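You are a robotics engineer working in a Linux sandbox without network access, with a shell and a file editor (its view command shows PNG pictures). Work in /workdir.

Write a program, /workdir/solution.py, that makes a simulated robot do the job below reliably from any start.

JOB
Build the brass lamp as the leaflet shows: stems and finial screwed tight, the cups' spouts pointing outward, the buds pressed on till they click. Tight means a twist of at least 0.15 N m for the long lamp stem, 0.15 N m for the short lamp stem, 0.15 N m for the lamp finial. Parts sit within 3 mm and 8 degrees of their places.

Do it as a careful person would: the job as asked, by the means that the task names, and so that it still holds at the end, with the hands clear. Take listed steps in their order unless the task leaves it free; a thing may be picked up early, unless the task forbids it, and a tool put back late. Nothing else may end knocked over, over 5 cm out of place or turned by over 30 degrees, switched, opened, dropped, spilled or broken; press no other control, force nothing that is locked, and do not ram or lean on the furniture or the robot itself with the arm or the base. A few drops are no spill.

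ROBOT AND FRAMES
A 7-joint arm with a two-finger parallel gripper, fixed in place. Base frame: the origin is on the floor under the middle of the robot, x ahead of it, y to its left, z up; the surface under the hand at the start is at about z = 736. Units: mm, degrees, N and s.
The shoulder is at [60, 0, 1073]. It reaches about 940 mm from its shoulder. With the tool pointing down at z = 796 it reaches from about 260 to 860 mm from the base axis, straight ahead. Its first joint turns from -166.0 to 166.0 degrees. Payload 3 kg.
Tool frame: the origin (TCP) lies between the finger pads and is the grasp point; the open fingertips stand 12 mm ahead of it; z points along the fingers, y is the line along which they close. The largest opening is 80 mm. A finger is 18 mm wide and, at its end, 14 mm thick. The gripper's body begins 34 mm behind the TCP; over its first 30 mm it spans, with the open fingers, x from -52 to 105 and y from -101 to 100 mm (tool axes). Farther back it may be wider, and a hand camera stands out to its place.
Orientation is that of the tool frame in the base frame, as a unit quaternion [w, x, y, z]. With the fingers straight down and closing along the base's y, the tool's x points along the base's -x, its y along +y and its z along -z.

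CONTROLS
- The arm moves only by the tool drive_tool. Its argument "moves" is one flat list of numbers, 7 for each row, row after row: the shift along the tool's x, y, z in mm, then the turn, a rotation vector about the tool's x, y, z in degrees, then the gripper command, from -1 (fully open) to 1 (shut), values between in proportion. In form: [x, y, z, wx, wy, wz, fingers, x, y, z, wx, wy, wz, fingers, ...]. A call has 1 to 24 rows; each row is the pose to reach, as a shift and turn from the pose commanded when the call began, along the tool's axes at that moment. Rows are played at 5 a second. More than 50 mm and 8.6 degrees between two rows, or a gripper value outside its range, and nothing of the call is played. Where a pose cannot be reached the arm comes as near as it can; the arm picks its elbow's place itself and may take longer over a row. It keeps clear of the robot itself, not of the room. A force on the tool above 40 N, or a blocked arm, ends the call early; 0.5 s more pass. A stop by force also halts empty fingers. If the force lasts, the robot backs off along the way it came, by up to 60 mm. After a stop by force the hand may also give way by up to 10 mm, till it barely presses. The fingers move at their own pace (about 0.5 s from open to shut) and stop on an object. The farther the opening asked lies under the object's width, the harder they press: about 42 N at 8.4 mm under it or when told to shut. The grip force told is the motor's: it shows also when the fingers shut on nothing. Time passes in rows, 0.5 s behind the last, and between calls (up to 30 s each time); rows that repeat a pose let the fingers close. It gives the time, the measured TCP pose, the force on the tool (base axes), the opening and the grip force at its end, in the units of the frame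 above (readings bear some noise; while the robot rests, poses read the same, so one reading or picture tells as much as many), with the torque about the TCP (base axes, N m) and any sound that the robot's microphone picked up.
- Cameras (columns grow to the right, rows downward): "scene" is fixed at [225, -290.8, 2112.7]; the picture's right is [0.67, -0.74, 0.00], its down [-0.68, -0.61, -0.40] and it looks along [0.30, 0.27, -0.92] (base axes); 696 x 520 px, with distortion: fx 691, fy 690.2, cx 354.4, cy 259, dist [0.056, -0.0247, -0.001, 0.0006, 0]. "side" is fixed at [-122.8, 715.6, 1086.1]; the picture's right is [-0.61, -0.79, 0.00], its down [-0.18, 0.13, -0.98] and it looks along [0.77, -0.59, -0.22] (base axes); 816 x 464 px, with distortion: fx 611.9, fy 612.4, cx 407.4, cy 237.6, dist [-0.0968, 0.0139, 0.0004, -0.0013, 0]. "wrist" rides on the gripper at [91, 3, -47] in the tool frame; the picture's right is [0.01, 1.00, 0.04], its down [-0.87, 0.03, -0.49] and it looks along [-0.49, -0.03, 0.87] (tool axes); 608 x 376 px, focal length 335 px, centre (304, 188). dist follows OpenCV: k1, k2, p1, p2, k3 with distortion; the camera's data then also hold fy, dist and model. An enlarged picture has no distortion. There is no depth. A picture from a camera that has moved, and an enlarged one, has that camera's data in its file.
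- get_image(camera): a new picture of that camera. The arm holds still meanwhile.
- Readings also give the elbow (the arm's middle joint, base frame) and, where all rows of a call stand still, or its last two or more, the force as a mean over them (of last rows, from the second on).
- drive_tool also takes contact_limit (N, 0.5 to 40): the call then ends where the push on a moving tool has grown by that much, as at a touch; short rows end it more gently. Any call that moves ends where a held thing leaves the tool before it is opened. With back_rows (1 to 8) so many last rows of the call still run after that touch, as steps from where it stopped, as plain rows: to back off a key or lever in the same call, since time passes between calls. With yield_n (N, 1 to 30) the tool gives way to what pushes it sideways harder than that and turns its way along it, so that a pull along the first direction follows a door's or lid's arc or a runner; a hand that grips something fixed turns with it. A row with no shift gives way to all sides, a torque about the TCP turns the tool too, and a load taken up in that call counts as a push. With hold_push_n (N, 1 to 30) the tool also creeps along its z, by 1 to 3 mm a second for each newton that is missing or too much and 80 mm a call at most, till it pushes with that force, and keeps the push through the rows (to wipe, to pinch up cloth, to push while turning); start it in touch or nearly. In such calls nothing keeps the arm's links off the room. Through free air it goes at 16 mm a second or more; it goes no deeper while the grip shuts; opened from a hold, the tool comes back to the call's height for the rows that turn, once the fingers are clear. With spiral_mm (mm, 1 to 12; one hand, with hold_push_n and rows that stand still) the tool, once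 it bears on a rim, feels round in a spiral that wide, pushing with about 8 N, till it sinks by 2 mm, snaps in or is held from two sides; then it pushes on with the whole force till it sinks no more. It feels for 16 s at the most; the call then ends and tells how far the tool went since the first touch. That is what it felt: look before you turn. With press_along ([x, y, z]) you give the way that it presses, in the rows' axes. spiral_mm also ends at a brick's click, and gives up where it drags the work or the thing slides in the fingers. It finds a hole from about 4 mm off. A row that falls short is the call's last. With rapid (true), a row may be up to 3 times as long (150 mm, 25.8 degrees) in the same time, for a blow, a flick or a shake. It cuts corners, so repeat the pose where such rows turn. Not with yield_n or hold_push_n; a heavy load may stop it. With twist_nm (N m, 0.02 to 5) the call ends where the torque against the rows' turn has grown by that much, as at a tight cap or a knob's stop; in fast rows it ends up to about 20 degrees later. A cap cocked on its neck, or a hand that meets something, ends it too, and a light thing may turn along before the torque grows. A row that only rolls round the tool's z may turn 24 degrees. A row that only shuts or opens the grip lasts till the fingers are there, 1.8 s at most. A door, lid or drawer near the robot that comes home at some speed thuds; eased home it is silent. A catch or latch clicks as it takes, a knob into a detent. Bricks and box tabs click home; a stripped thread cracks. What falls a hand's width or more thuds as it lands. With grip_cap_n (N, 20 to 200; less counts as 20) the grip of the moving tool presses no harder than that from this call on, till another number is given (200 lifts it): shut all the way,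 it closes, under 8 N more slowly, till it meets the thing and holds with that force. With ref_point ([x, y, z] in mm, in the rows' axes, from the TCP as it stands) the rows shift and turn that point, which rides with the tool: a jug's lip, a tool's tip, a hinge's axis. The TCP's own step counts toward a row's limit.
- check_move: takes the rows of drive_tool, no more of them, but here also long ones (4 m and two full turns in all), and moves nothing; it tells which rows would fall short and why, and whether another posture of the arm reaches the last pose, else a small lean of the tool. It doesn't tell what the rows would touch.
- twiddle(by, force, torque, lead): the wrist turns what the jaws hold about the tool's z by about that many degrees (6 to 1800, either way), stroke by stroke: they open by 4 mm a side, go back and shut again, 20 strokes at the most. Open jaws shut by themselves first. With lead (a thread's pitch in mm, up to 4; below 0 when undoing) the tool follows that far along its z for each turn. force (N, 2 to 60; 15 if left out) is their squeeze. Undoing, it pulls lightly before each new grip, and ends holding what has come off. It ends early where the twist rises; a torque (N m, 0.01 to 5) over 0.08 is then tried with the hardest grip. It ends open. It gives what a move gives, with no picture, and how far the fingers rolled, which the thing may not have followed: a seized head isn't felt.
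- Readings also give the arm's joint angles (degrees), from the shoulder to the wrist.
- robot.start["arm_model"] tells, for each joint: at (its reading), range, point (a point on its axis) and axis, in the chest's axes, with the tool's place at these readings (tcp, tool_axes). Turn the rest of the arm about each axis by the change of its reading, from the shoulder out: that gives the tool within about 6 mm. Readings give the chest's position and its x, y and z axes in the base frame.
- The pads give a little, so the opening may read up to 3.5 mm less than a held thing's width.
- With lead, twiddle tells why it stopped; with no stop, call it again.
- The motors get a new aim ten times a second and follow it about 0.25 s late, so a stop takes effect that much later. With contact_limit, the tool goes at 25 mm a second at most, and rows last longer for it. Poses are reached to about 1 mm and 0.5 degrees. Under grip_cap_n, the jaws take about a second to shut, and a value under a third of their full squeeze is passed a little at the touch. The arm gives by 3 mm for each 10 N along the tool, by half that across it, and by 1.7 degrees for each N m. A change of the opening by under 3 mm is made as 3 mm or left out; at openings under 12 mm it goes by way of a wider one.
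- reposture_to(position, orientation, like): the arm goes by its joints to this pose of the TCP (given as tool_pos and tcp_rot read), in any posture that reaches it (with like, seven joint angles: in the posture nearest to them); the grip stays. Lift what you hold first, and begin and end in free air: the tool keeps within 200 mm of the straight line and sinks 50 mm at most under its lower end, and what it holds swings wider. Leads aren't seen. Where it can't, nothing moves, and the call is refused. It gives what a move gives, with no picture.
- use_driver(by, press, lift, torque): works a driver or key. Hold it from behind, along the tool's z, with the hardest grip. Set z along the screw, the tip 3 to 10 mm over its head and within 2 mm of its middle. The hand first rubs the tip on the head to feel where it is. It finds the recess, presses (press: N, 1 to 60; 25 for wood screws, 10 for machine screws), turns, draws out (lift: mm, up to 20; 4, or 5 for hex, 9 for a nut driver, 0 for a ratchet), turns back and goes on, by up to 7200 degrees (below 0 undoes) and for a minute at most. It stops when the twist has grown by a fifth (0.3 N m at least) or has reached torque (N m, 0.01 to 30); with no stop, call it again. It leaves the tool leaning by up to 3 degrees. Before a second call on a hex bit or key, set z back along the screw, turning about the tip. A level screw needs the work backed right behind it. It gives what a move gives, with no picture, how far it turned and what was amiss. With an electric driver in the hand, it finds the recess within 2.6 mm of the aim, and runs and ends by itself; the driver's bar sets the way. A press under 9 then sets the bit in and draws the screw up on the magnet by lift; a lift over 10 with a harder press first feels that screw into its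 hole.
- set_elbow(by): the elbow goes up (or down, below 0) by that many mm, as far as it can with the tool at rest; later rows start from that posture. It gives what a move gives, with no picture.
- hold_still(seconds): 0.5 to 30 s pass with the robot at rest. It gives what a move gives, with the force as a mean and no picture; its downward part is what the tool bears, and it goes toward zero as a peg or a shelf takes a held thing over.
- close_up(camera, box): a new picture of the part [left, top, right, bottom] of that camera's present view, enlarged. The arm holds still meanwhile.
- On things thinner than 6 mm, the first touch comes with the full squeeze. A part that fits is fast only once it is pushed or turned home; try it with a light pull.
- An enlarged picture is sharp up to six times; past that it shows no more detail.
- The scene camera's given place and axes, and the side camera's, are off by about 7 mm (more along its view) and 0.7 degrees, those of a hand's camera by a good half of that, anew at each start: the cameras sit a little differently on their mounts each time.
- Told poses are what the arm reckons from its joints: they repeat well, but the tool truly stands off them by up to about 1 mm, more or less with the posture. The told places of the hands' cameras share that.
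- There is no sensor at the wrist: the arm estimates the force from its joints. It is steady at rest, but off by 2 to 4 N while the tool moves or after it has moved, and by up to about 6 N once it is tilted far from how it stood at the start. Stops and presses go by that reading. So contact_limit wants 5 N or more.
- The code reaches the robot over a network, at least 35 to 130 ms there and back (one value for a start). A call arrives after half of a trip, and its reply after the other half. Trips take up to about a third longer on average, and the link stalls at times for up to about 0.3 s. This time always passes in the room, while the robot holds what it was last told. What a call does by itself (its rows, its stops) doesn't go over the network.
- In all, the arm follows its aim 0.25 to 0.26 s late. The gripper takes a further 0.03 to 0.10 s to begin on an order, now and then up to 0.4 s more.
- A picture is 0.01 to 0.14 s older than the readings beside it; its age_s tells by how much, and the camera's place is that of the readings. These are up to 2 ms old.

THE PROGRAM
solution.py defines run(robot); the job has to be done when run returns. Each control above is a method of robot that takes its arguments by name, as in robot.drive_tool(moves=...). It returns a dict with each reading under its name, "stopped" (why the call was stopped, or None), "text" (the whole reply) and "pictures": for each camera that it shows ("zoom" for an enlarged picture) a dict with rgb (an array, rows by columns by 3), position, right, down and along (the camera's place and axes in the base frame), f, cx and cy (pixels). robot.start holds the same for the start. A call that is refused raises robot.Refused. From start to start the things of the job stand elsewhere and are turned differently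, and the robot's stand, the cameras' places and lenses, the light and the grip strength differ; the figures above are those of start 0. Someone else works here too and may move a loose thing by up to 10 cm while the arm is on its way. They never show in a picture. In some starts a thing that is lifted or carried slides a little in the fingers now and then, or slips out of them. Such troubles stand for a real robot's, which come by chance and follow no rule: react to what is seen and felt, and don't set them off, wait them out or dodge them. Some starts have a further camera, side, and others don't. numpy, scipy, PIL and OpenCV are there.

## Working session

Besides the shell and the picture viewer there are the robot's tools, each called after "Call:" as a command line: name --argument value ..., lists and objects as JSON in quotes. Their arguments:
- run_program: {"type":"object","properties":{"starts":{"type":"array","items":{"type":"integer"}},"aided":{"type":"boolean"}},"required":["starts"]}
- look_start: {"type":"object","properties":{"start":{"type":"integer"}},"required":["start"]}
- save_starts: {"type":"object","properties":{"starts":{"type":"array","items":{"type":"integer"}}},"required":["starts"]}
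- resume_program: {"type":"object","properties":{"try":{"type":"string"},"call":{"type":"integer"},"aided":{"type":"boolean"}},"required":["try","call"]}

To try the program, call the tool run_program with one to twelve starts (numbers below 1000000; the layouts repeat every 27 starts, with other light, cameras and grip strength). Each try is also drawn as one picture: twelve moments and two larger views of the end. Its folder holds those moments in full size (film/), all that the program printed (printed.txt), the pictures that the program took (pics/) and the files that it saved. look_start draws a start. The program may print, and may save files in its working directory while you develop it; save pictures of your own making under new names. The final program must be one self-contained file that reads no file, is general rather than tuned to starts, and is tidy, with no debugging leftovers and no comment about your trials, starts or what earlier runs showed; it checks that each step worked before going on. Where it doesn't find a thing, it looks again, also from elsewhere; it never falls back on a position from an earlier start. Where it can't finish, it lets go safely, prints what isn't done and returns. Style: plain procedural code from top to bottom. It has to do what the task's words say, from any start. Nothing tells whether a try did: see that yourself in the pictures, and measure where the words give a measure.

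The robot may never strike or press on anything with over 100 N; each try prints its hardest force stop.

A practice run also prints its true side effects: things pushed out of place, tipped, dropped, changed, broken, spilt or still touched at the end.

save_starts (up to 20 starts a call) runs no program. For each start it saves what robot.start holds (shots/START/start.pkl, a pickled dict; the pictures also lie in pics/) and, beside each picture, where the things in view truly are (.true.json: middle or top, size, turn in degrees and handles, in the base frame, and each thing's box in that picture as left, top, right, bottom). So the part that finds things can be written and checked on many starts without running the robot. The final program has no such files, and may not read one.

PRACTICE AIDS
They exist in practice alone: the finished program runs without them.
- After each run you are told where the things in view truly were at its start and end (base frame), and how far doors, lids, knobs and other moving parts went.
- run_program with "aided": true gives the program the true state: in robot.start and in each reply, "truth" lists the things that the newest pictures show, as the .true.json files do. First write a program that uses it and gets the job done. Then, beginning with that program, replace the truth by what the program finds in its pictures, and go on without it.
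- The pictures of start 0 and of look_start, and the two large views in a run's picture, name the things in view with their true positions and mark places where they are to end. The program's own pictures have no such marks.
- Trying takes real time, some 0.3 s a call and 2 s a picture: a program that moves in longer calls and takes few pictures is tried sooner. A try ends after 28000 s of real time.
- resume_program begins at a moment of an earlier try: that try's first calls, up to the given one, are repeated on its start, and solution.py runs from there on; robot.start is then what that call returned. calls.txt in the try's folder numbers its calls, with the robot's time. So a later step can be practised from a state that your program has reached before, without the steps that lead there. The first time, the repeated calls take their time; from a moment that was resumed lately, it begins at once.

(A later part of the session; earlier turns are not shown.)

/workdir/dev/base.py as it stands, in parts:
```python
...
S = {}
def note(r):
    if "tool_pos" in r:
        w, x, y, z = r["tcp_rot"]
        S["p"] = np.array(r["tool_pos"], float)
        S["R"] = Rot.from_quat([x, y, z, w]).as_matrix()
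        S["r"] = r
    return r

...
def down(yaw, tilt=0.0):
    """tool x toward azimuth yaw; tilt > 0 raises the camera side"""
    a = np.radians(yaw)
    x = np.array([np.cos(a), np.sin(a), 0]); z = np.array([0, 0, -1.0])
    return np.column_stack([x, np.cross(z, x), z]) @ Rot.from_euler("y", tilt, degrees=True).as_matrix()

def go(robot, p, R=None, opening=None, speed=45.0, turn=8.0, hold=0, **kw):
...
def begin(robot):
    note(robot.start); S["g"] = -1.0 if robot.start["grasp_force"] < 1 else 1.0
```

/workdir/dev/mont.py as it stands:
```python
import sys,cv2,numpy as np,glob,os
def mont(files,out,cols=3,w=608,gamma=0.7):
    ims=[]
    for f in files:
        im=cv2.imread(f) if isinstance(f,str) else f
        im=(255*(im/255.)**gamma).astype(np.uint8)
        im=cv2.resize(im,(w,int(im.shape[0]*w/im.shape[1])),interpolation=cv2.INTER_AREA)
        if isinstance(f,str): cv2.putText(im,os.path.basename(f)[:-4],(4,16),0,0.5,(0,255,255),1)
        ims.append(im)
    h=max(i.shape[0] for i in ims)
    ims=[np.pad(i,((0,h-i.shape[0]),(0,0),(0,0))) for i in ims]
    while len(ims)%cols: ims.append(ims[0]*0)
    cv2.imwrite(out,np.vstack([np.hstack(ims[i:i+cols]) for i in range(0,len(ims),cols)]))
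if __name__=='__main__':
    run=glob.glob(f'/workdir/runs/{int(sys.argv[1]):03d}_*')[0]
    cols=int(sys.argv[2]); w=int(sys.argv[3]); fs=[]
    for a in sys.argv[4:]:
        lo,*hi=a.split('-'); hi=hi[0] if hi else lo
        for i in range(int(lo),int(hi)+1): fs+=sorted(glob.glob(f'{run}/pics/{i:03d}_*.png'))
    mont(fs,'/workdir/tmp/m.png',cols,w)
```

View /workdir/tmp/m.png

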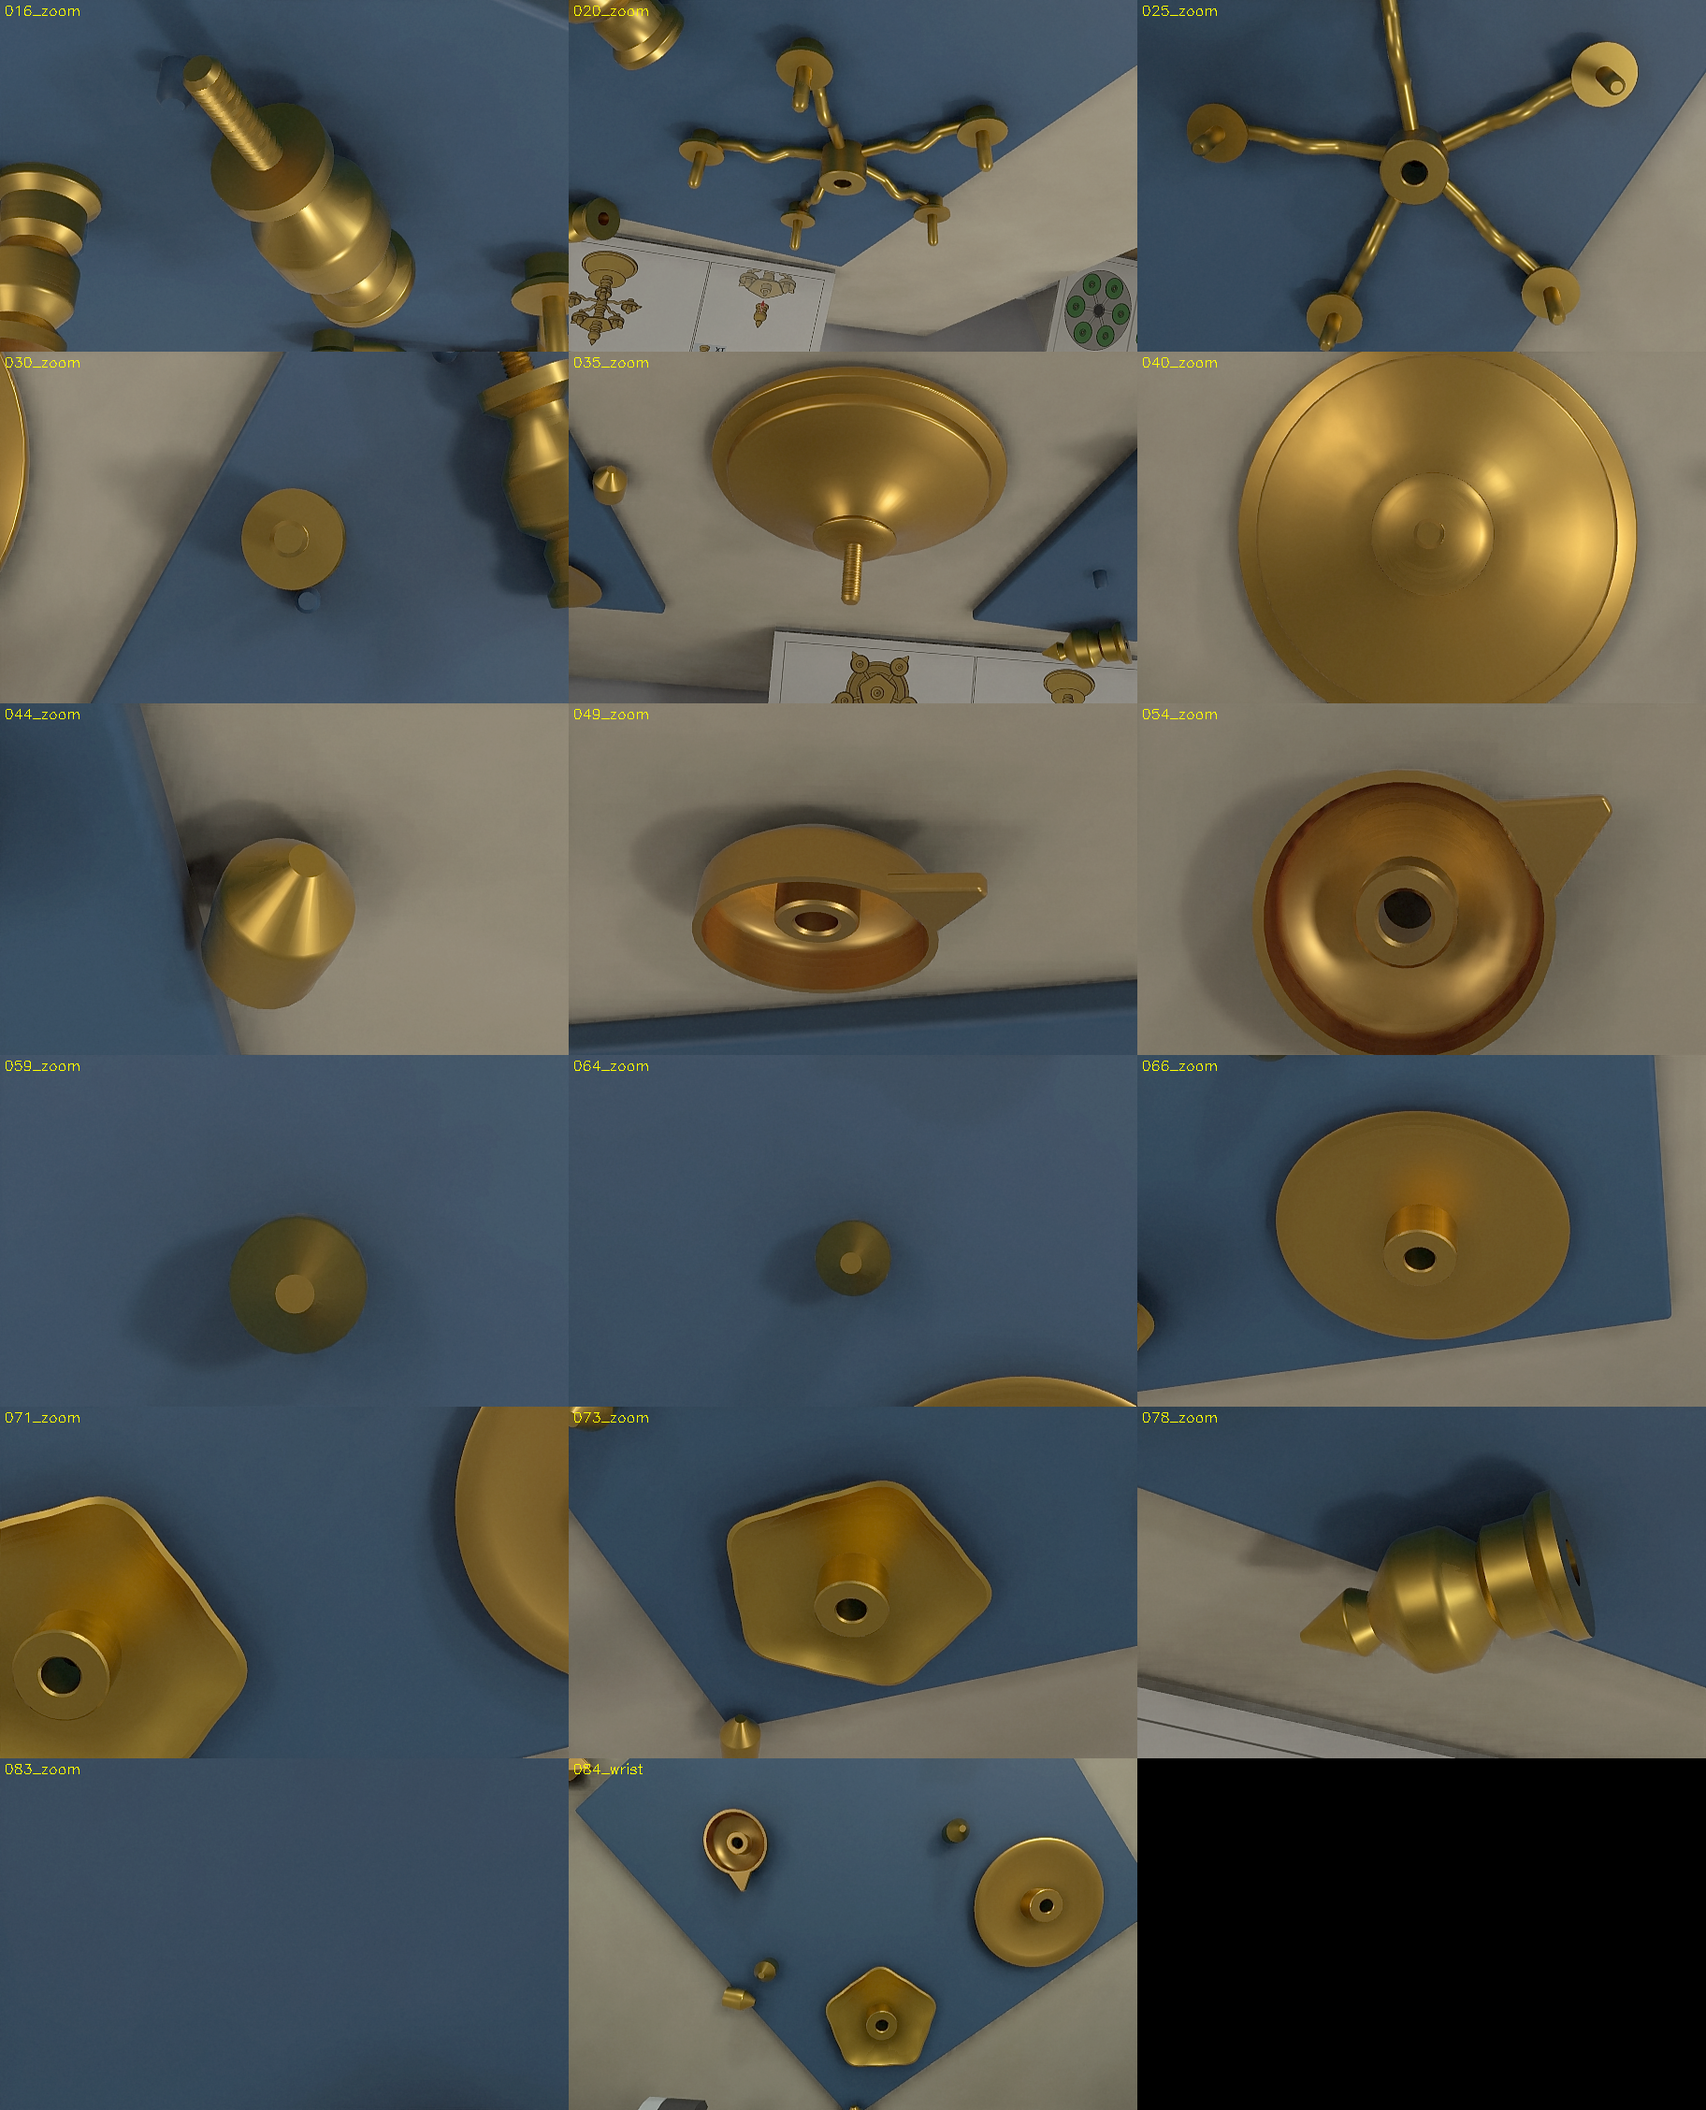

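```bash
cd /workdir && python3 - <<'EOF'
import cv2,numpy as np,json
rows=[]
for s in range(30):
  o=f'{s:2d}'
  for cam in ['wrist','scene']:
    im=cv2.imread(f'shots/{s}/pics/000_{cam}.png')[...,::-1].astype(np.float32)
    im=cv2.GaussianBlur(im,(0,0),0.8)
    y=np.log((im[...,1]+3)/(im[...,2]+3)); x=np.log((im[...,0]+3)/(im[...,1]+3))
    tb=(y>-0.1)&(y<0.45); br=y>0.6; mat=(x<-0.3)
    f=lambda m:(f'{np.median(x[m]):5.2f} {np.percentile(y[m],5):5.2f} {np.median(y[m]):5.2f} {np.percentile(y[m],95):5.2f} G{np.median(im[...,1][m]):4.0f}' if m.sum()>50 else ' '*29)
    o+=' | '+f(tb)+' b '+f(br)+' m '+f(mat)
  print(o)
ims=[]
for f in ['044','016','078','059','049','035']:
    im=cv2.imread(f'runs/005_start0/pics/{f}_zoom.png')[...,::-1].astype(np.float32)
    im=cv2.GaussianBlur(im,(0,0),0.8)
    y=np.log((im[...,1]+3)/(im[...,2]+3))
    ims.append(cv2.applyColorMap(np.clip((y+0.5)/2*255,0,255).astype(np.uint8),cv2.COLORMAP_TURBO))
cv2.imwrite('tmp/m.png',cv2.resize(np.vstack([np.hstack(ims[:3]),np.hstack(ims[3:])]),None,fx=0.8,fy=0.8))
EOF
```

```text
 0 |  0.05  0.21  0.23  0.25 G 110 b  0.33  0.70  1.13  1.59 G  53 m -0.47 -0.30 -0.28 -0.24 G  46 |  0.04 -0.09  0.02  0.21 G  93 b  0.31  0.62  0.87  1.35 G  53 m -0.40 -0.40 -0.37 -0.32 G  46
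 1 |  0.10 -0.00  0.12  0.15 G  95 b  0.33  0.69  1.12  2.05 G  57 m -0.34 -0.39 -0.36 -0.32 G  40 | -0.03 -0.03  0.05  0.16 G  99 b  0.24  0.65  0.98  1.67 G  58 m -0.40 -0.36 -0.33 -0.27 G  44
 2 |  0.02  0.01  0.15  0.18 G 104 b  0.22  0.66  1.00  1.29 G  60 m -0.41 -0.37 -0.35 -0.31 G  50 |  0.06  0.03  0.20  0.23 G 103 b  0.26  0.65  0.96  1.61 G  64 m -0.35 -0.29 -0.28 -0.25 G  47
 3 |  0.12 -0.10  0.05  0.13 G  96 b  0.42  0.68  1.09  1.86 G  43 m -0.37 -0.40 -0.36 -0.32 G  41 |  0.12 -0.06  0.07  0.11 G  98 b  0.32  0.64  0.84  1.29 G  57 m -0.31 -0.35 -0.33 -0.32 G  36
 4 |  0.11  0.02  0.14  0.17 G  80 b  0.36  0.67  1.04  1.38 G  57 m -0.43 -0.27 -0.25 -0.22 G  41 | -0.03 -0.10  0.01  0.09 G  93 b  0.23  0.62  0.90  1.19 G  61 m -0.49 -0.38 -0.35 -0.28 G  49
 5 |  0.04 -0.08  0.10  0.13 G 101 b  0.27  0.67  0.93  1.45 G  63 m -0.46 -0.38 -0.35 -0.30 G  43 |  0.03 -0.08  0.06  0.18 G  90 b  0.24  0.62  0.82  1.17 G  67 m -0.34 -0.37 -0.34 -0.31 G  46
 6 |  0.05 -0.02  0.13  0.16 G 102 b  0.31  0.72  1.30  2.00 G  71 m -0.40 -0.45 -0.41 -0.36 G  48 |  0.06 -0.06  0.06  0.13 G  94 b  0.28  0.62  0.89  1.60 G  50 m -0.32 -0.45 -0.43  0.35 G  38
 7 |  0.14 -0.03  0.14  0.16 G 115 b  0.31  0.70  1.08  1.77 G  65 m -0.37 -0.38 -0.36 -0.33 G  42 |  0.11 -0.08  0.07  0.32 G  97 b  0.28  0.63  0.88  1.13 G  73 m -0.35 -0.37 -0.34 -0.32 G  51
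 8 |  0.17 -0.04  0.03  0.05 G 111 b  0.32  0.67  1.06  1.57 G  59 m -0.31 -0.51 -0.47 -0.44 G  36 |  0.04 -0.03  0.09  0.12 G 104 b  0.21  0.67  1.34  2.11 G  63 m -0.39 -0.44 -0.41 -0.35 G  47
 9 |  0.03 -0.04  0.18  0.22 G  94 b  0.34  0.67  1.01  1.72 G  52 m -0.50 -0.40 -0.38 -0.33 G  41 |  0.10 -0.07  0.12  0.15 G 106 b  0.33  0.63  0.78  1.32 G  62 m -0.30 -0.42 -0.40 -0.39 G  41
10 |  0.05  0.03  0.09  0.11 G 125 b  0.25  0.68  1.02  1.67 G  64 m -0.36 -0.39 -0.37 -0.33 G  49 |  0.06 -0.01  0.10  0.40 G 107 b  0.29  0.61  0.84  1.32 G  57 m -0.34 -0.34 -0.30 -0.27 G  52
11 |  0.03  0.03  0.14  0.21 G 100 b  0.25  0.68  1.03  1.84 G  54 m -0.40 -0.30 -0.27 -0.24 G  48 |  0.12 -0.04  0.05  0.16 G  97 b  0.35  0.63  0.96  1.44 G  61 m -0.35 -0.33 -0.29 -0.26 G  48
12 |  0.02  0.03  0.07  0.21 G  80 b  0.34  0.65  0.96  1.39 G  45 m -0.41 -0.29 -0.26 -0.23 G  44 |  0.01 -0.06  0.03  0.16 G  89 b  0.25  0.67  1.15  1.55 G  63 m -0.35 -0.41 -0.38 -0.34 G  49
13 | -0.01 -0.01  0.17  0.21 G 109 b  0.30  0.70  1.28  2.29 G  56 m -0.49 -0.32 -0.29 -0.24 G  49 | -0.03  0.03  0.19  0.22 G 122 b  0.25  0.67  1.24  2.05 G  70 m -0.41 -0.30 -0.26 -0.22 G  56
14 |  0.07 -0.03  0.03  0.15 G  78 b  0.43  0.72  1.30  2.04 G  33 m -0.42 -0.37 -0.34 -0.30 G  32 |  0.15 -0.07  0.03  0.11 G  84 b  0.37  0.64  0.91  1.50 G  52 m -0.32 -0.41 -0.38 -0.34 G  34
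15 |  0.10 -0.08  0.01  0.05 G  99 b  0.32  0.67  0.84  1.74 G  76 m -0.34 -0.43 -0.41 -0.38 G  50 |  0.03  0.06  0.16  0.23 G 103 b  0.19  0.61  0.71  1.22 G  43 m -0.34 -0.28 -0.24 -0.22 G  54
16 |  0.11  0.03  0.13  0.16 G 121 b  0.35  0.64  0.93  1.20 G  58 m -0.42 -0.28 -0.26 -0.23 G  55 |  0.07 -0.08  0.05  0.11 G  91 b  0.28  0.64  1.01  1.54 G  55 m -0.39 -0.38 -0.34 -0.31 G  46
17 |  0.16 -0.07  0.06  0.09 G 143 b  0.32  0.71  1.24  1.70 G  87 m -0.40 -0.40 -0.36 -0.33 G  67 |  0.08 -0.04  0.06  0.12 G 101 b  0.25  0.65  1.01  1.36 G  65 m -0.41 -0.33 -0.29 -0.25 G  49
18 | -0.02 -0.03  0.10  0.12 G 120 b  0.24  0.69  1.04  1.63 G  61 m -0.53 -0.38 -0.36 -0.30 G  48 |  0.11 -0.09 -0.03  0.19 G  97 b  0.41  0.63  0.94  1.22 G  54 m -0.33 -0.40 -0.37 -0.34 G  43
19 |  0.11 -0.09  0.05  0.09 G  95 b  0.34  0.63  0.87  1.29 G  57 m -0.38 -0.39 -0.37 -0.35 G  44 |  0.08 -0.04  0.13  0.17 G 115 b  0.33  0.67  1.14  1.88 G  64 m -0.45 -0.39 -0.35 -0.31 G  47
20 |  0.18 -0.04  0.09  0.12 G 104 b  0.39  0.65  0.96  1.35 G  59 m -0.32 -0.33 -0.30 -0.27 G  45 |  0.09 -0.07  0.05  0.09 G  93 b  0.29  0.64  0.94  1.26 G  63 m -0.33 -0.38 -0.35 -0.31 G  43
21 |  0.11 -0.00  0.08  0.11 G  83 b  0.33  0.73  1.22  1.84 G  52 m -0.38 -0.39 -0.35 -0.31 G  42 | -0.05 -0.03  0.04  0.11 G  86 b  0.17  0.63  0.87  1.37 G  44 m -0.42 -0.39 -0.36 -0.31 G  43
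22 |  0.06 -0.05  0.12  0.15 G  89 b  0.32  0.66  0.92  1.37 G  53 m -0.49 -0.34 -0.32 -0.28 G  44 | -0.01 -0.07  0.12  0.15 G  91 b  0.20  0.67  1.06  1.55 G  58 m -0.44 -0.40 -0.36 -0.31 G  46
23 |  0.02 -0.08  0.01  0.04 G 109 b  0.16  0.65  0.81  1.09 G  65 m -0.52 -0.42 -0.38 -0.33 G  45 |  0.06 -0.02  0.09  0.13 G 103 b  0.23  0.66  1.09  1.74 G  56 m -0.41 -0.38 -0.35 -0.28 G  47
24 |  0.04 -0.05  0.09  0.11 G  97 b  0.32  0.67  1.00  1.75 G  53 m -0.43 -0.44 -0.42 -0.37 G  40 |  0.06  0.03  0.17  0.42 G  96 b  0.30  0.60  0.88  1.37 G  52 m -0.32 -0.30 -0.27 -0.25 G  49
25 |  0.13 -0.08  0.06  0.09 G 132 b  0.33  0.65  0.90  1.77 G  70 m -0.38 -0.46 -0.43 -0.40 G  52 |  0.07 -0.03  0.07  0.14 G  91 b  0.31  0.63  0.91  1.74 G  44 m -0.39 -0.32 -0.30 -0.26 G  41
26 | -0.03 -0.04  0.16  0.18 G  88 b  0.25  0.75  1.43  2.22 G  56 m -0.45 -0.45 -0.43 -0.39 G  44 | -0.01 -0.02  0.14  0.17 G  98 b  0.21  0.66  1.05  1.52 G  64 m -0.35 -0.37 -0.35 -0.30 G  46
27 |  0.03 -0.07  0.10  0.13 G  89 b  0.28  0.69  1.06  1.94 G  55 m -0.46 -0.41 -0.39 -0.35 G  41 |  0.08 -0.09  0.00  0.04 G  74 b  0.36  0.62  0.74  1.34 G  44 m -0.40 -0.45 -0.40 -0.36 G  33
28 |  0.11 -0.01  0.04  0.08 G 111 b  0.29  0.64  0.81  1.42 G  61 m -0.34 -0.40 -0.36 -0.33 G  45 |  0.11  0.00  0.08  0.42 G  93 b  0.30  0.62  0.76  1.21 G  63 m -0.32 -0.31 -0.27 -0.24 G  48
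29 |  0.16 -0.01  0.10  0.13 G 115 b  0.36  0.68  1.08  1.78 G  62 m -0.37 -0.40 -0.36 -0.31 G  43 |  0.13 -0.04  0.08  0.14 G  81 b  0.32  0.66  1.03  1.49 G  54 m -0.31 -0.38 -0.35  0.46 G  37
```

View /workdir/tmp/m.png

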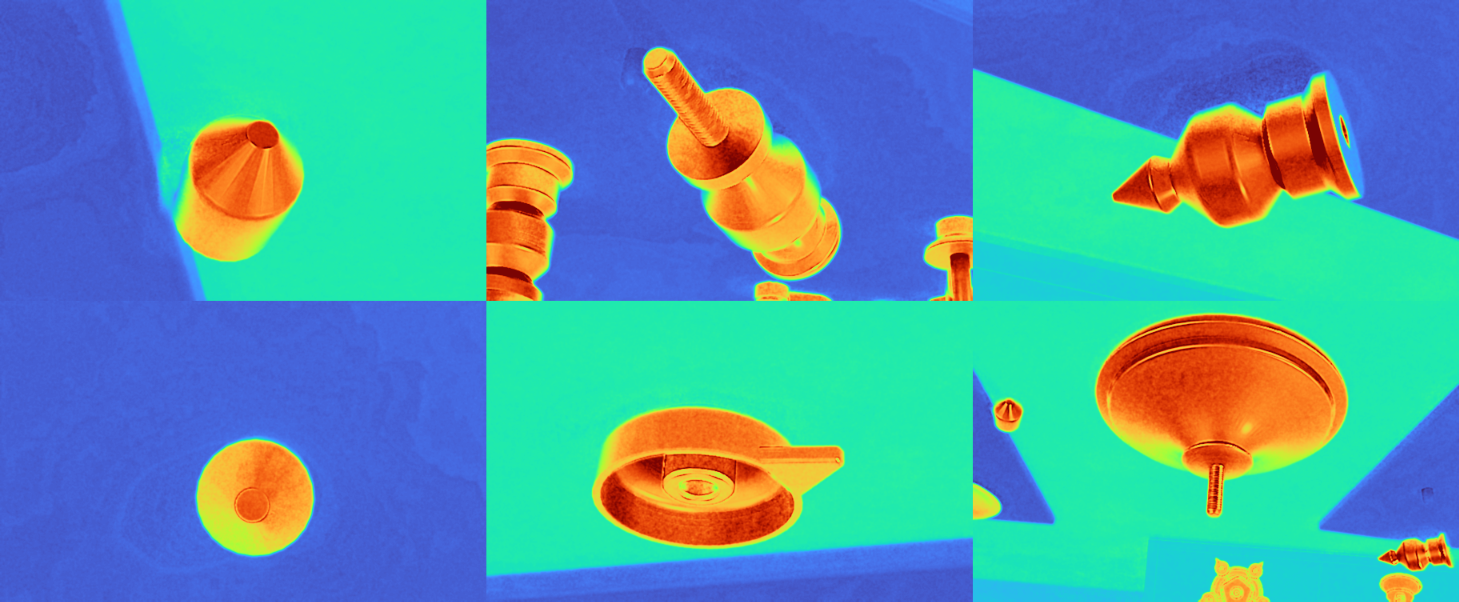

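```bash
cd /workdir && cat > dev/kin.py <<'EOF'

def turn_about(axis, angle):
    """Rotation matrices about one unit axis for an array of angles (radians)."""
    K = np.cross(np.eye(3), axis)
    a = np.asarray(angle)[..., None, None]
    return np.eye(3) + np.sin(a) * K + (1 - np.cos(a)) * (K @ K)

def forward(q):
    arm = S["arm"]
    q = np.atleast_2d(q)
    R = np.tile(np.eye(3), (len(q), 1, 1)); t = np.tile(arm["chest"], (len(q), 1))
    points, axes = [], []
    for j in range(7):
        points.append(R @ arm["point"][j] + t); axes.append(R @ arm["axis"][j])
        R = R @ turn_about(arm["axis"][j], np.radians(q[:, j] - arm["at"][j]))
        t = points[-1] - R @ arm["point"][j]
    return R @ arm["tcp"] + t, R @ arm["tool"], np.stack(points, 1), np.stack(axes, 1)

def inverse(P, R, seed=None, margin=6.0, steps=40):
    arm = S["arm"]
    P = np.atleast_2d(P).astype(float); R = np.reshape(R, (-1, 3, 3))
    lo, hi = arm["range"][:, 0] + margin, arm["range"][:, 1] - margin
    lo[3] = 30.0
    if seed is None:
        W = P - 207 * R[:, :, 2] - arm["shoulder"]
        az = np.degrees(np.arctan2(W[:, 1], W[:, 0]))
        yaw = np.degrees(np.arctan2(R[:, 1, 0] + R[:, 0, 1], R[:, 0, 0] - R[:, 1, 1]))
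        q = np.tile([0, 30, 0, 100, 0, 45, 0.0], (len(P), 1))
        q[:, 0] = az; q[:, 6] = (az - yaw + 180 + 225) % 360 - 225
    else:
        q = np.array(np.broadcast_to(seed, (len(P), 7)), float)
    w = np.array([1, 1, 0.7, 1, 1, 1, 1.0])
    for k in range(steps + 1):
        q = np.clip(q, lo, hi)
        p, r, pts, axes = forward(q)
        e = np.hstack([(P - p) / 300, Rot.from_matrix(R @ r.transpose(0, 2, 1)).as_rotvec()])
        if k == steps or np.abs(e).max() < 2e-4: break
        J = np.concatenate([np.cross(axes, p[:, None] - pts) / 300, axes], 2).transpose(0, 2, 1) * w
        dq = (J.transpose(0, 2, 1) @ np.linalg.solve(J @ J.transpose(0, 2, 1) + 2e-3 * np.eye(6), e[..., None]))[..., 0] * w
        q = q + np.degrees(dq) / np.maximum(1, np.abs(dq).max(1, keepdims=True) / 0.3)
    return q, np.linalg.norm(e, axis=1) < 3e-3

def learn_arm(start):
    m = start["arm_model"]
    arm = {k: np.array(m[k], float) for k in ("at", "range", "point", "axis", "tcp")}
    arm["axis"] /= np.linalg.norm(arm["axis"], axis=1, keepdims=True)
    arm["tool"] = Rot.from_matrix(np.array(m["tool_axes"]).T).as_matrix()
    arm["chest"] = np.array(start["chest position"], float)
    arm["shoulder"] = arm["chest"] + arm["point"][0]
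    S["arm"] = arm

def play(robot, poses, hold=0, **kw):
    poses = list(poses) + [poses[-1]] * hold
    p0, R0 = S["p"], S["R"]
    for i in range(0, len(poses), 24):
        rows = []
        for p, R in poses[i:i + 24]:
            rows += [*(R0.T @ (p - p0)), *Rot.from_matrix(R0.T @ R).as_rotvec(degrees=True), S["g"]]
        r = note(robot.drive_tool(moves=[float(v) for v in rows], **kw))
        if r["stopped"]: break
        p0, R0 = p, R
    return r

def swing(robot, p, R, hold=2):
    q0 = np.array(S["r"]["joint angles"]); q1, ok = inverse(p, R)
    if not ok[0]: print("unreachable", p); return None
    t = np.linspace(0, 1, 400)[:, None]
    P, Q, _, _ = forward(q0 + t * (q1[0] - q0))
    P += (1 - t) * (S["p"] - P[0]) + t * (p - P[-1]); Q[-1] = R
    P[:, 2] = np.maximum(P[:, 2], min(p[2], S["p"][2]))
    cost = np.r_[0, np.cumsum(np.maximum(np.linalg.norm(np.diff(P, axis=0), axis=1) / 44, np.degrees(Rot.from_matrix(Q[1:] @ Q[:-1].transpose(0, 2, 1)).magnitude()) / 7.3))]
    idx = np.minimum(np.searchsorted(cost, np.linspace(0, cost[-1], int(np.ceil(cost[-1])) + 1)[1:]), 399); idx[-1] = 399
    r = play(robot, [(P[i], Q[i]) for i in idx], hold)
    print("swing", np.round(S["p"] - p, 1), round(np.degrees(Rot.from_matrix(R.T @ S["R"]).magnitude()), 2), r["stopped"], np.round(q1[0]), r["joint angles"], r["clock"])
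    return r
EOF
cat > dev/e2.py <<'EOF'
def run(robot):
    begin(robot); learn_arm(robot.start); t=time.time(); out=[]
    w=robot.start["pictures"]["wrist"]; cp=S["R"].T@(w["position"]-S["p"]); ca=S["R"].T@w["along"]
    T={}
    for th in robot.start["truth"]["things"] if isinstance(robot.start["truth"],dict) and "things" in robot.start["truth"] else robot.start["truth"]:
        T.setdefault(th["name"],[]).append(th)
    def view(tag,P,relyaw,tilt,dist,size):
        P=np.array(P,float); az=np.degrees(np.arctan2(P[1],P[0]-60))
        R=down(az+relyaw,tilt); p=P-R@ca*dist-R@cp
        if S["p"][2]<900: go(robot,[*S["p"][:2],900])
        if p[2]<900:
            if swing(robot,np.array([*p[:2],900]),R,0) is None: return
            go(robot,p,R,hold=2)
        elif swing(robot,p,R) is None: return
        h=min(188,size/2/dist*w["f"]); ww=h*608/376
        pic=robot.close_up(camera="wrist",box=[304-ww,188-h,304+ww,188+h])["pictures"]["zoom"]
        out.append((tag,P,pic,S["p"],S["R"]))
    c=lambda n,i=0:T[n][i]["centre"]
    F=c("lamp foot")
    for ry,tl in [(90,0),(180,0),(180,29),(270,0),(360,0),(360,29),(270,29),(180,-20)]:
        view("foot",F,ry,tl,260,170)
    view("footlow",F,270,-45,300,100)
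    view("long",c("long lamp stem"),270,29,260,105)
    view("short",c("short lamp stem"),270,29,260,85)
    view("finial",c("lamp finial"),330,29,260,70)
    view("branch",c("five-armed lamp branch"),330,29,260,190)
    view("branchlow",c("five-armed lamp branch"),180,-35,300,120)
    view("bud",c("lamp bud"),330,29,200,40)
    view("dish",c("round drip dish"),330,29,260,110)
    view("bowl",c("five-lipped oil bowl"),330,29,260,110)
    view("dishlow",c("round drip dish"),180,-42,240,70)
    view("bowllow",c("five-lipped oil bowl"),180,-42,240,70)
    far=max(T["spouted oil cup"],key=lambda t:np.hypot(*t["centre"][:2]))["centre"]
    view("cuplow",far,180,-42,220,45)
    view("cup",far,300,29,220,65)
    pickle.dump((out,T),open("e2.pkl","wb")); print(time.time()-t)
EOF
cat dev/base.py dev/kin.py dev/e2.py > solution.py
python3 - <<'EOF'
import pickle,numpy as np
from scipy.spatial.transform import Rotation as Rot
for s in range(0,30,2):
    d=pickle.load(open(f'/workdir/shots/{s}/start.pkl','rb')); w=d['pictures']['wrist']; q=d['tcp_rot']; R=Rot.from_quat(q[1:]+q[:1]).as_matrix()
    print(s,np.round(R.T@(w['position']-d['tool_pos']),1),np.round(R.T@w['along'],3),np.round(R.T@w['right'],3),w['f'],w['rgb'].shape,w.get('dist'))
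EOF
```

```text
0 [ 91.3   2.2 -46.1] [-0.494 -0.029  0.869] [0.011 0.999 0.039] 335.1 (376, 608, 3) None
2 [ 84.4  -5.6 -45. ] [-0.566 -0.022  0.824] [0.066 0.995 0.072] 298.3 (376, 608, 3) None
4 [ 92.6  -3.  -50.2] [-0.546 -0.02   0.837] [0.031 0.999 0.044] 298.8 (376, 608, 3) None
6 [ 87.5   3.1 -49. ] [-0.586  0.001  0.81 ] [0.054 0.998 0.038] 327.2 (376, 608, 3) None
8 [ 93.   -5.7 -48.6] [-0.5   -0.023  0.866] [-0.101  0.994 -0.032] 355.4 (376, 608, 3) None
10 [ 87.6   0.4 -46.6] [-0.501  0.005  0.865] [-0.052  0.998 -0.036] 309.1 (376, 608, 3) None
12 [ 87.1   4.9 -49.9] [-0.597 -0.009  0.802] [0.054 0.997 0.052] 360.8 (376, 608, 3) None
14 [ 82.8  -0.9 -45.8] [-0.551  0.061  0.832] [-0.006  0.997 -0.077] 315.5 (376, 608, 3) None
16 [ 89.5   0.5 -50.6] [-0.537  0.064  0.841] [-0.004  0.997 -0.078] 345.5 (376, 608, 3) None
18 [ 90.6  -0.5 -47.2] [-0.531 -0.027  0.847] [-0.09   0.996 -0.025] 350.3 (376, 608, 3) None
20 [ 87.3   2.7 -48.9] [-0.614 -0.059  0.787] [-0.071  0.997  0.019] 336.5 (376, 608, 3) None
22 [ 93.4  -3.1 -48.3] [-0.492  0.03   0.87 ] [ 0.058  0.998 -0.002] 326.9 (376, 608, 3) None
24 [ 86.8  -3.5 -45.3] [-0.509 -0.06   0.859] [0.033 0.995 0.089] 287.0 (376, 608, 3) None
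26 [ 86.7   5.9 -45.8] [-0.549  0.02   0.836] [0.038 0.999 0.001] 336.9 (376, 608, 3) None
28 [ 86.8  -5.1 -47.5] [-0.505 -0.053  0.862] [0.012 0.998 0.068] 327.9 (376, 608, 3) None
```

Call:
run_program --starts '[5]' --aided true

```text
start 5: the program ran to its end; ended at 77 s after 55 calls; force stops 0; side effects: none; picture: runs/006_start5/film.png
truly, at the start (base frame, mm): lamp foot middle [624.0, 160.0, 782.0], turned 103.0 degrees; round drip dish middle [792.0, -3.0, 764.0], turned 103.0 degrees; five-armed lamp branch middle [557.0, 480.0, 772.0], turned 10.0 degrees; five-lipped oil bowl middle [823.0, -135.0, 765.0], turned 103.0 degrees; spouted oil cup middle [619.0, -18.0, 764.0], turned 66.0 degrees; spouted oil cup middle [637.0, -137.0, 764.0], turned 142.0 degrees; spouted oil cup middle [432.0, -183.0, 756.0], turned 80.0 degrees; spouted oil cup middle [427.0, -84.0, 756.0], turned 20.0 degrees; spouted oil cup middle [697.0, -283.0, 756.0], turned 30.0 degrees; long lamp stem middle [565.0, 290.0, 772.0], turned 92.0 degrees; short lamp stem middle [608.0, 362.0, 769.0], turned 120.0 degrees; lamp finial middle [674.0, 328.0, 770.0], turned 160.0 degrees; lamp bud middle [637.0, 34.0, 764.0], turned 14.0 degrees; lamp bud middle [658.0, 78.0, 756.0], turned -64.0 degrees; lamp bud middle [757.0, -222.0, 764.0], turned 0.0 degrees; lamp bud middle [685.0, -55.0, 764.0], turned -147.0 degrees
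truly, at the end (base frame, mm): lamp foot middle [624.0, 160.0, 782.0], turned 103.0 degrees; round drip dish middle [792.0, -3.0, 764.0], turned 103.0 degrees; five-armed lamp branch middle [557.0, 480.0, 772.0], turned 10.0 degrees; five-lipped oil bowl middle [823.0, -135.0, 765.0], turned 103.0 degrees; spouted oil cup middle [619.0, -18.0, 764.0], turned 66.0 degrees; spouted oil cup middle [637.0, -137.0, 764.0], turned 142.0 degrees; spouted oil cup middle [432.0, -183.0, 756.0], turned 80.0 degrees; spouted oil cup middle [427.0, -84.0, 756.0], turned 20.0 degrees; spouted oil cup middle [697.0, -283.0, 756.0], turned 30.0 degrees; long lamp stem middle [565.0, 290.0, 772.0], turned 92.0 degrees; short lamp stem middle [608.0, 362.0, 769.0], turned 120.0 degrees; lamp finial middle [674.0, 328.0, 770.0], turned 160.0 degrees; lamp bud middle [637.0, 34.0, 764.0], turned 14.0 degrees; lamp bud middle [658.0, 78.0, 756.0], turned -64.0 degrees; lamp bud middle [757.0, -222.0, 764.0], turned 0.0 degrees; lamp bud middle [685.0, -55.0, 764.0], turned -147.0 degrees
16.0, 8.1, 116.1, -3.1, 48.2, 97.9] 3.2
swing [-0.2 -0.7  0.3] 0.34 None [ 16.   6.  -0. 131.  -0.  44.   0.] [2.0, 5.8, 14.3, 130.7, -1.8, 43.4, 1.8] 6.8
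swing [-0.5  0.3  0. ] 0.27 None [16. 37.  0. 78.  0. 94.  0.] [7.1, 38.3, 12.5, 77.7, -6.1, 94.1, 4.2] 8.8
swing [ 0.4 -0.  -0.1] 0.3 None [ 10.  14.  -0. 118.  -0.  47. -96.] [-14.8, 16.1, 25.8, 118.0, -9.8, 47.9, -89.0] 12.4
swing [ 0.1 -0.4  0.3] 0.33 None [  15.   24.   -0.  104.   -0.   52. -180.] [-19.9, 30.2, 40.0, 102.8, -22.8, 55.5, -166.2] 16.0
swing [-0.4  0.1 -0.5] 0.51 None [  15.    5.    1.  144.    2.    3. -182.] [-29.9, 6.7, 41.1, 142.8, -26.9, 3.4, -160.0] 18.0
swing [ 0.3  0.7 -0.4] 0.14 None [ 35.  17.  -9. 115. -31.  58. -61.] [1.7, 18.9, 26.5, 113.2, -41.8, 63.7, -54.5] 21.6
swing [-0.1 -0.6  0.3] 0.26 None [ 16.  -2.  -0. 155.  -1.   7.   1.] [-6.4, -2.0, 23.3, 155.1, 2.2, 6.9, -0.8] 25.4
swing [ 1.   0.1 -0.2] 0.4 None [ -23.   37.   11.   94.   33.   77. -134.] [-41.1, 42.1, 33.3, 94.3, 18.7, 72.1, -126.4] 29.1
swing [-2.2 -0.9 -0.1] 0.42 None [ 49.  17. -10. 116. -31.  57. -61.] [15.1, 18.7, 26.9, 115.2, -42.7, 62.0, -53.5] 34.8
swing [ 0.1 -0.6 -0.7] 0.4 None [ 51.  29.  -9.  98. -28.  61. -66.] [21.2, 31.8, 26.1, 96.4, -45.4, 69.2, -56.5] 36.2
swing [ 0.6 -0.1  1.1] 0.22 None [  42.   22.  -13.  117.  -31.   20. -120.] [2.0, 24.6, 29.0, 113.8, -57.9, 29.5, -103.9] 38.8
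swing [-0.7  0.1 -1.1] 0.27 None [  58.   21.  -13.  118.  -32.   20. -119.] [11.1, 25.6, 36.7, 114.4, -62.1, 32.3, -101.5] 40.8
swing [-0.  -0.1 -0.3] 0.4 None [ 48.  10.  -3. 155.  -0. -20.   1.] [63.0, 11.4, -22.1, 154.2, -15.4, -20.7, 14.7] 45.8
swing [-1.   0.   0.6] 0.2 None [ 24.  12. -23. 138. -60.  10. -93.] [17.6, 11.8, -16.2, 137.5, -62.9, 11.6, -90.9] 51.7
swing [-0.  -0.4  1. ] 0.17 None [  12.   28.  -12.  109.  -27.   22. -124.] [4.7, 27.0, -4.1, 108.3, -34.3, 23.2, -119.0] 55.4
swing [-0.8 -0.1  1.3] 0.5 None [   1.   34.  -10.   98.  -23.   25. -128.] [-4.0, 33.3, -5.1, 98.2, -29.5, 26.2, -123.4] 57.0
swing [0.8 0.5 0.9] 0.35 None [  2.  22.  -2. 140.  -1. -24.   1.] [-18.9, 23.8, 25.1, 138.7, 25.1, -25.0, -26.1] 61.9
swing [0.2 0.  0.4] 0.44 None [ -8.  26.  -1. 132.  -1. -20.   1.] [-21.6, 27.2, 17.4, 130.6, 23.9, -20.8, -25.1] 65.4
swing [-0.3 -0.   1.3] 0.41 None [-22.  20.  -2. 143.  -0. -26.   1.] [-40.3, 21.8, 21.2, 142.7, 18.1, -27.1, -19.1] 69.1
swing [-0.3  0.3 -0.1] 0.48 None [ -6.  31. -13. 106. -34.  37. -86.] [-17.4, 30.6, -0.3, 104.9, -43.2, 40.6, -81.5] 75.8
59.194867849349976
```

```bash
cd /workdir && ls runs/006_start5; python3 - <<'EOF'
import pickle,sys,cv2
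sys.path.insert(0,'dev')
from mont import mont
out,T=pickle.load(open('runs/006_start5/e2.pkl','rb'))
print([o[0] for o in out])
mont([o[2]['rgb'][...,::-1].copy() for o in out[8:]],'tmp/m.png',3,560)
EOF
```

```text
calls.txt
e2.pkl
film
film.png
pics
printed.txt
solution.py
['foot', 'foot', 'foot', 'foot', 'foot', 'foot', 'foot', 'foot', 'footlow', 'long', 'short', 'finial', 'branch', 'branchlow', 'bud', 'dish', 'bowl', 'dishlow', 'bowllow', 'cuplow', 'cup']
```

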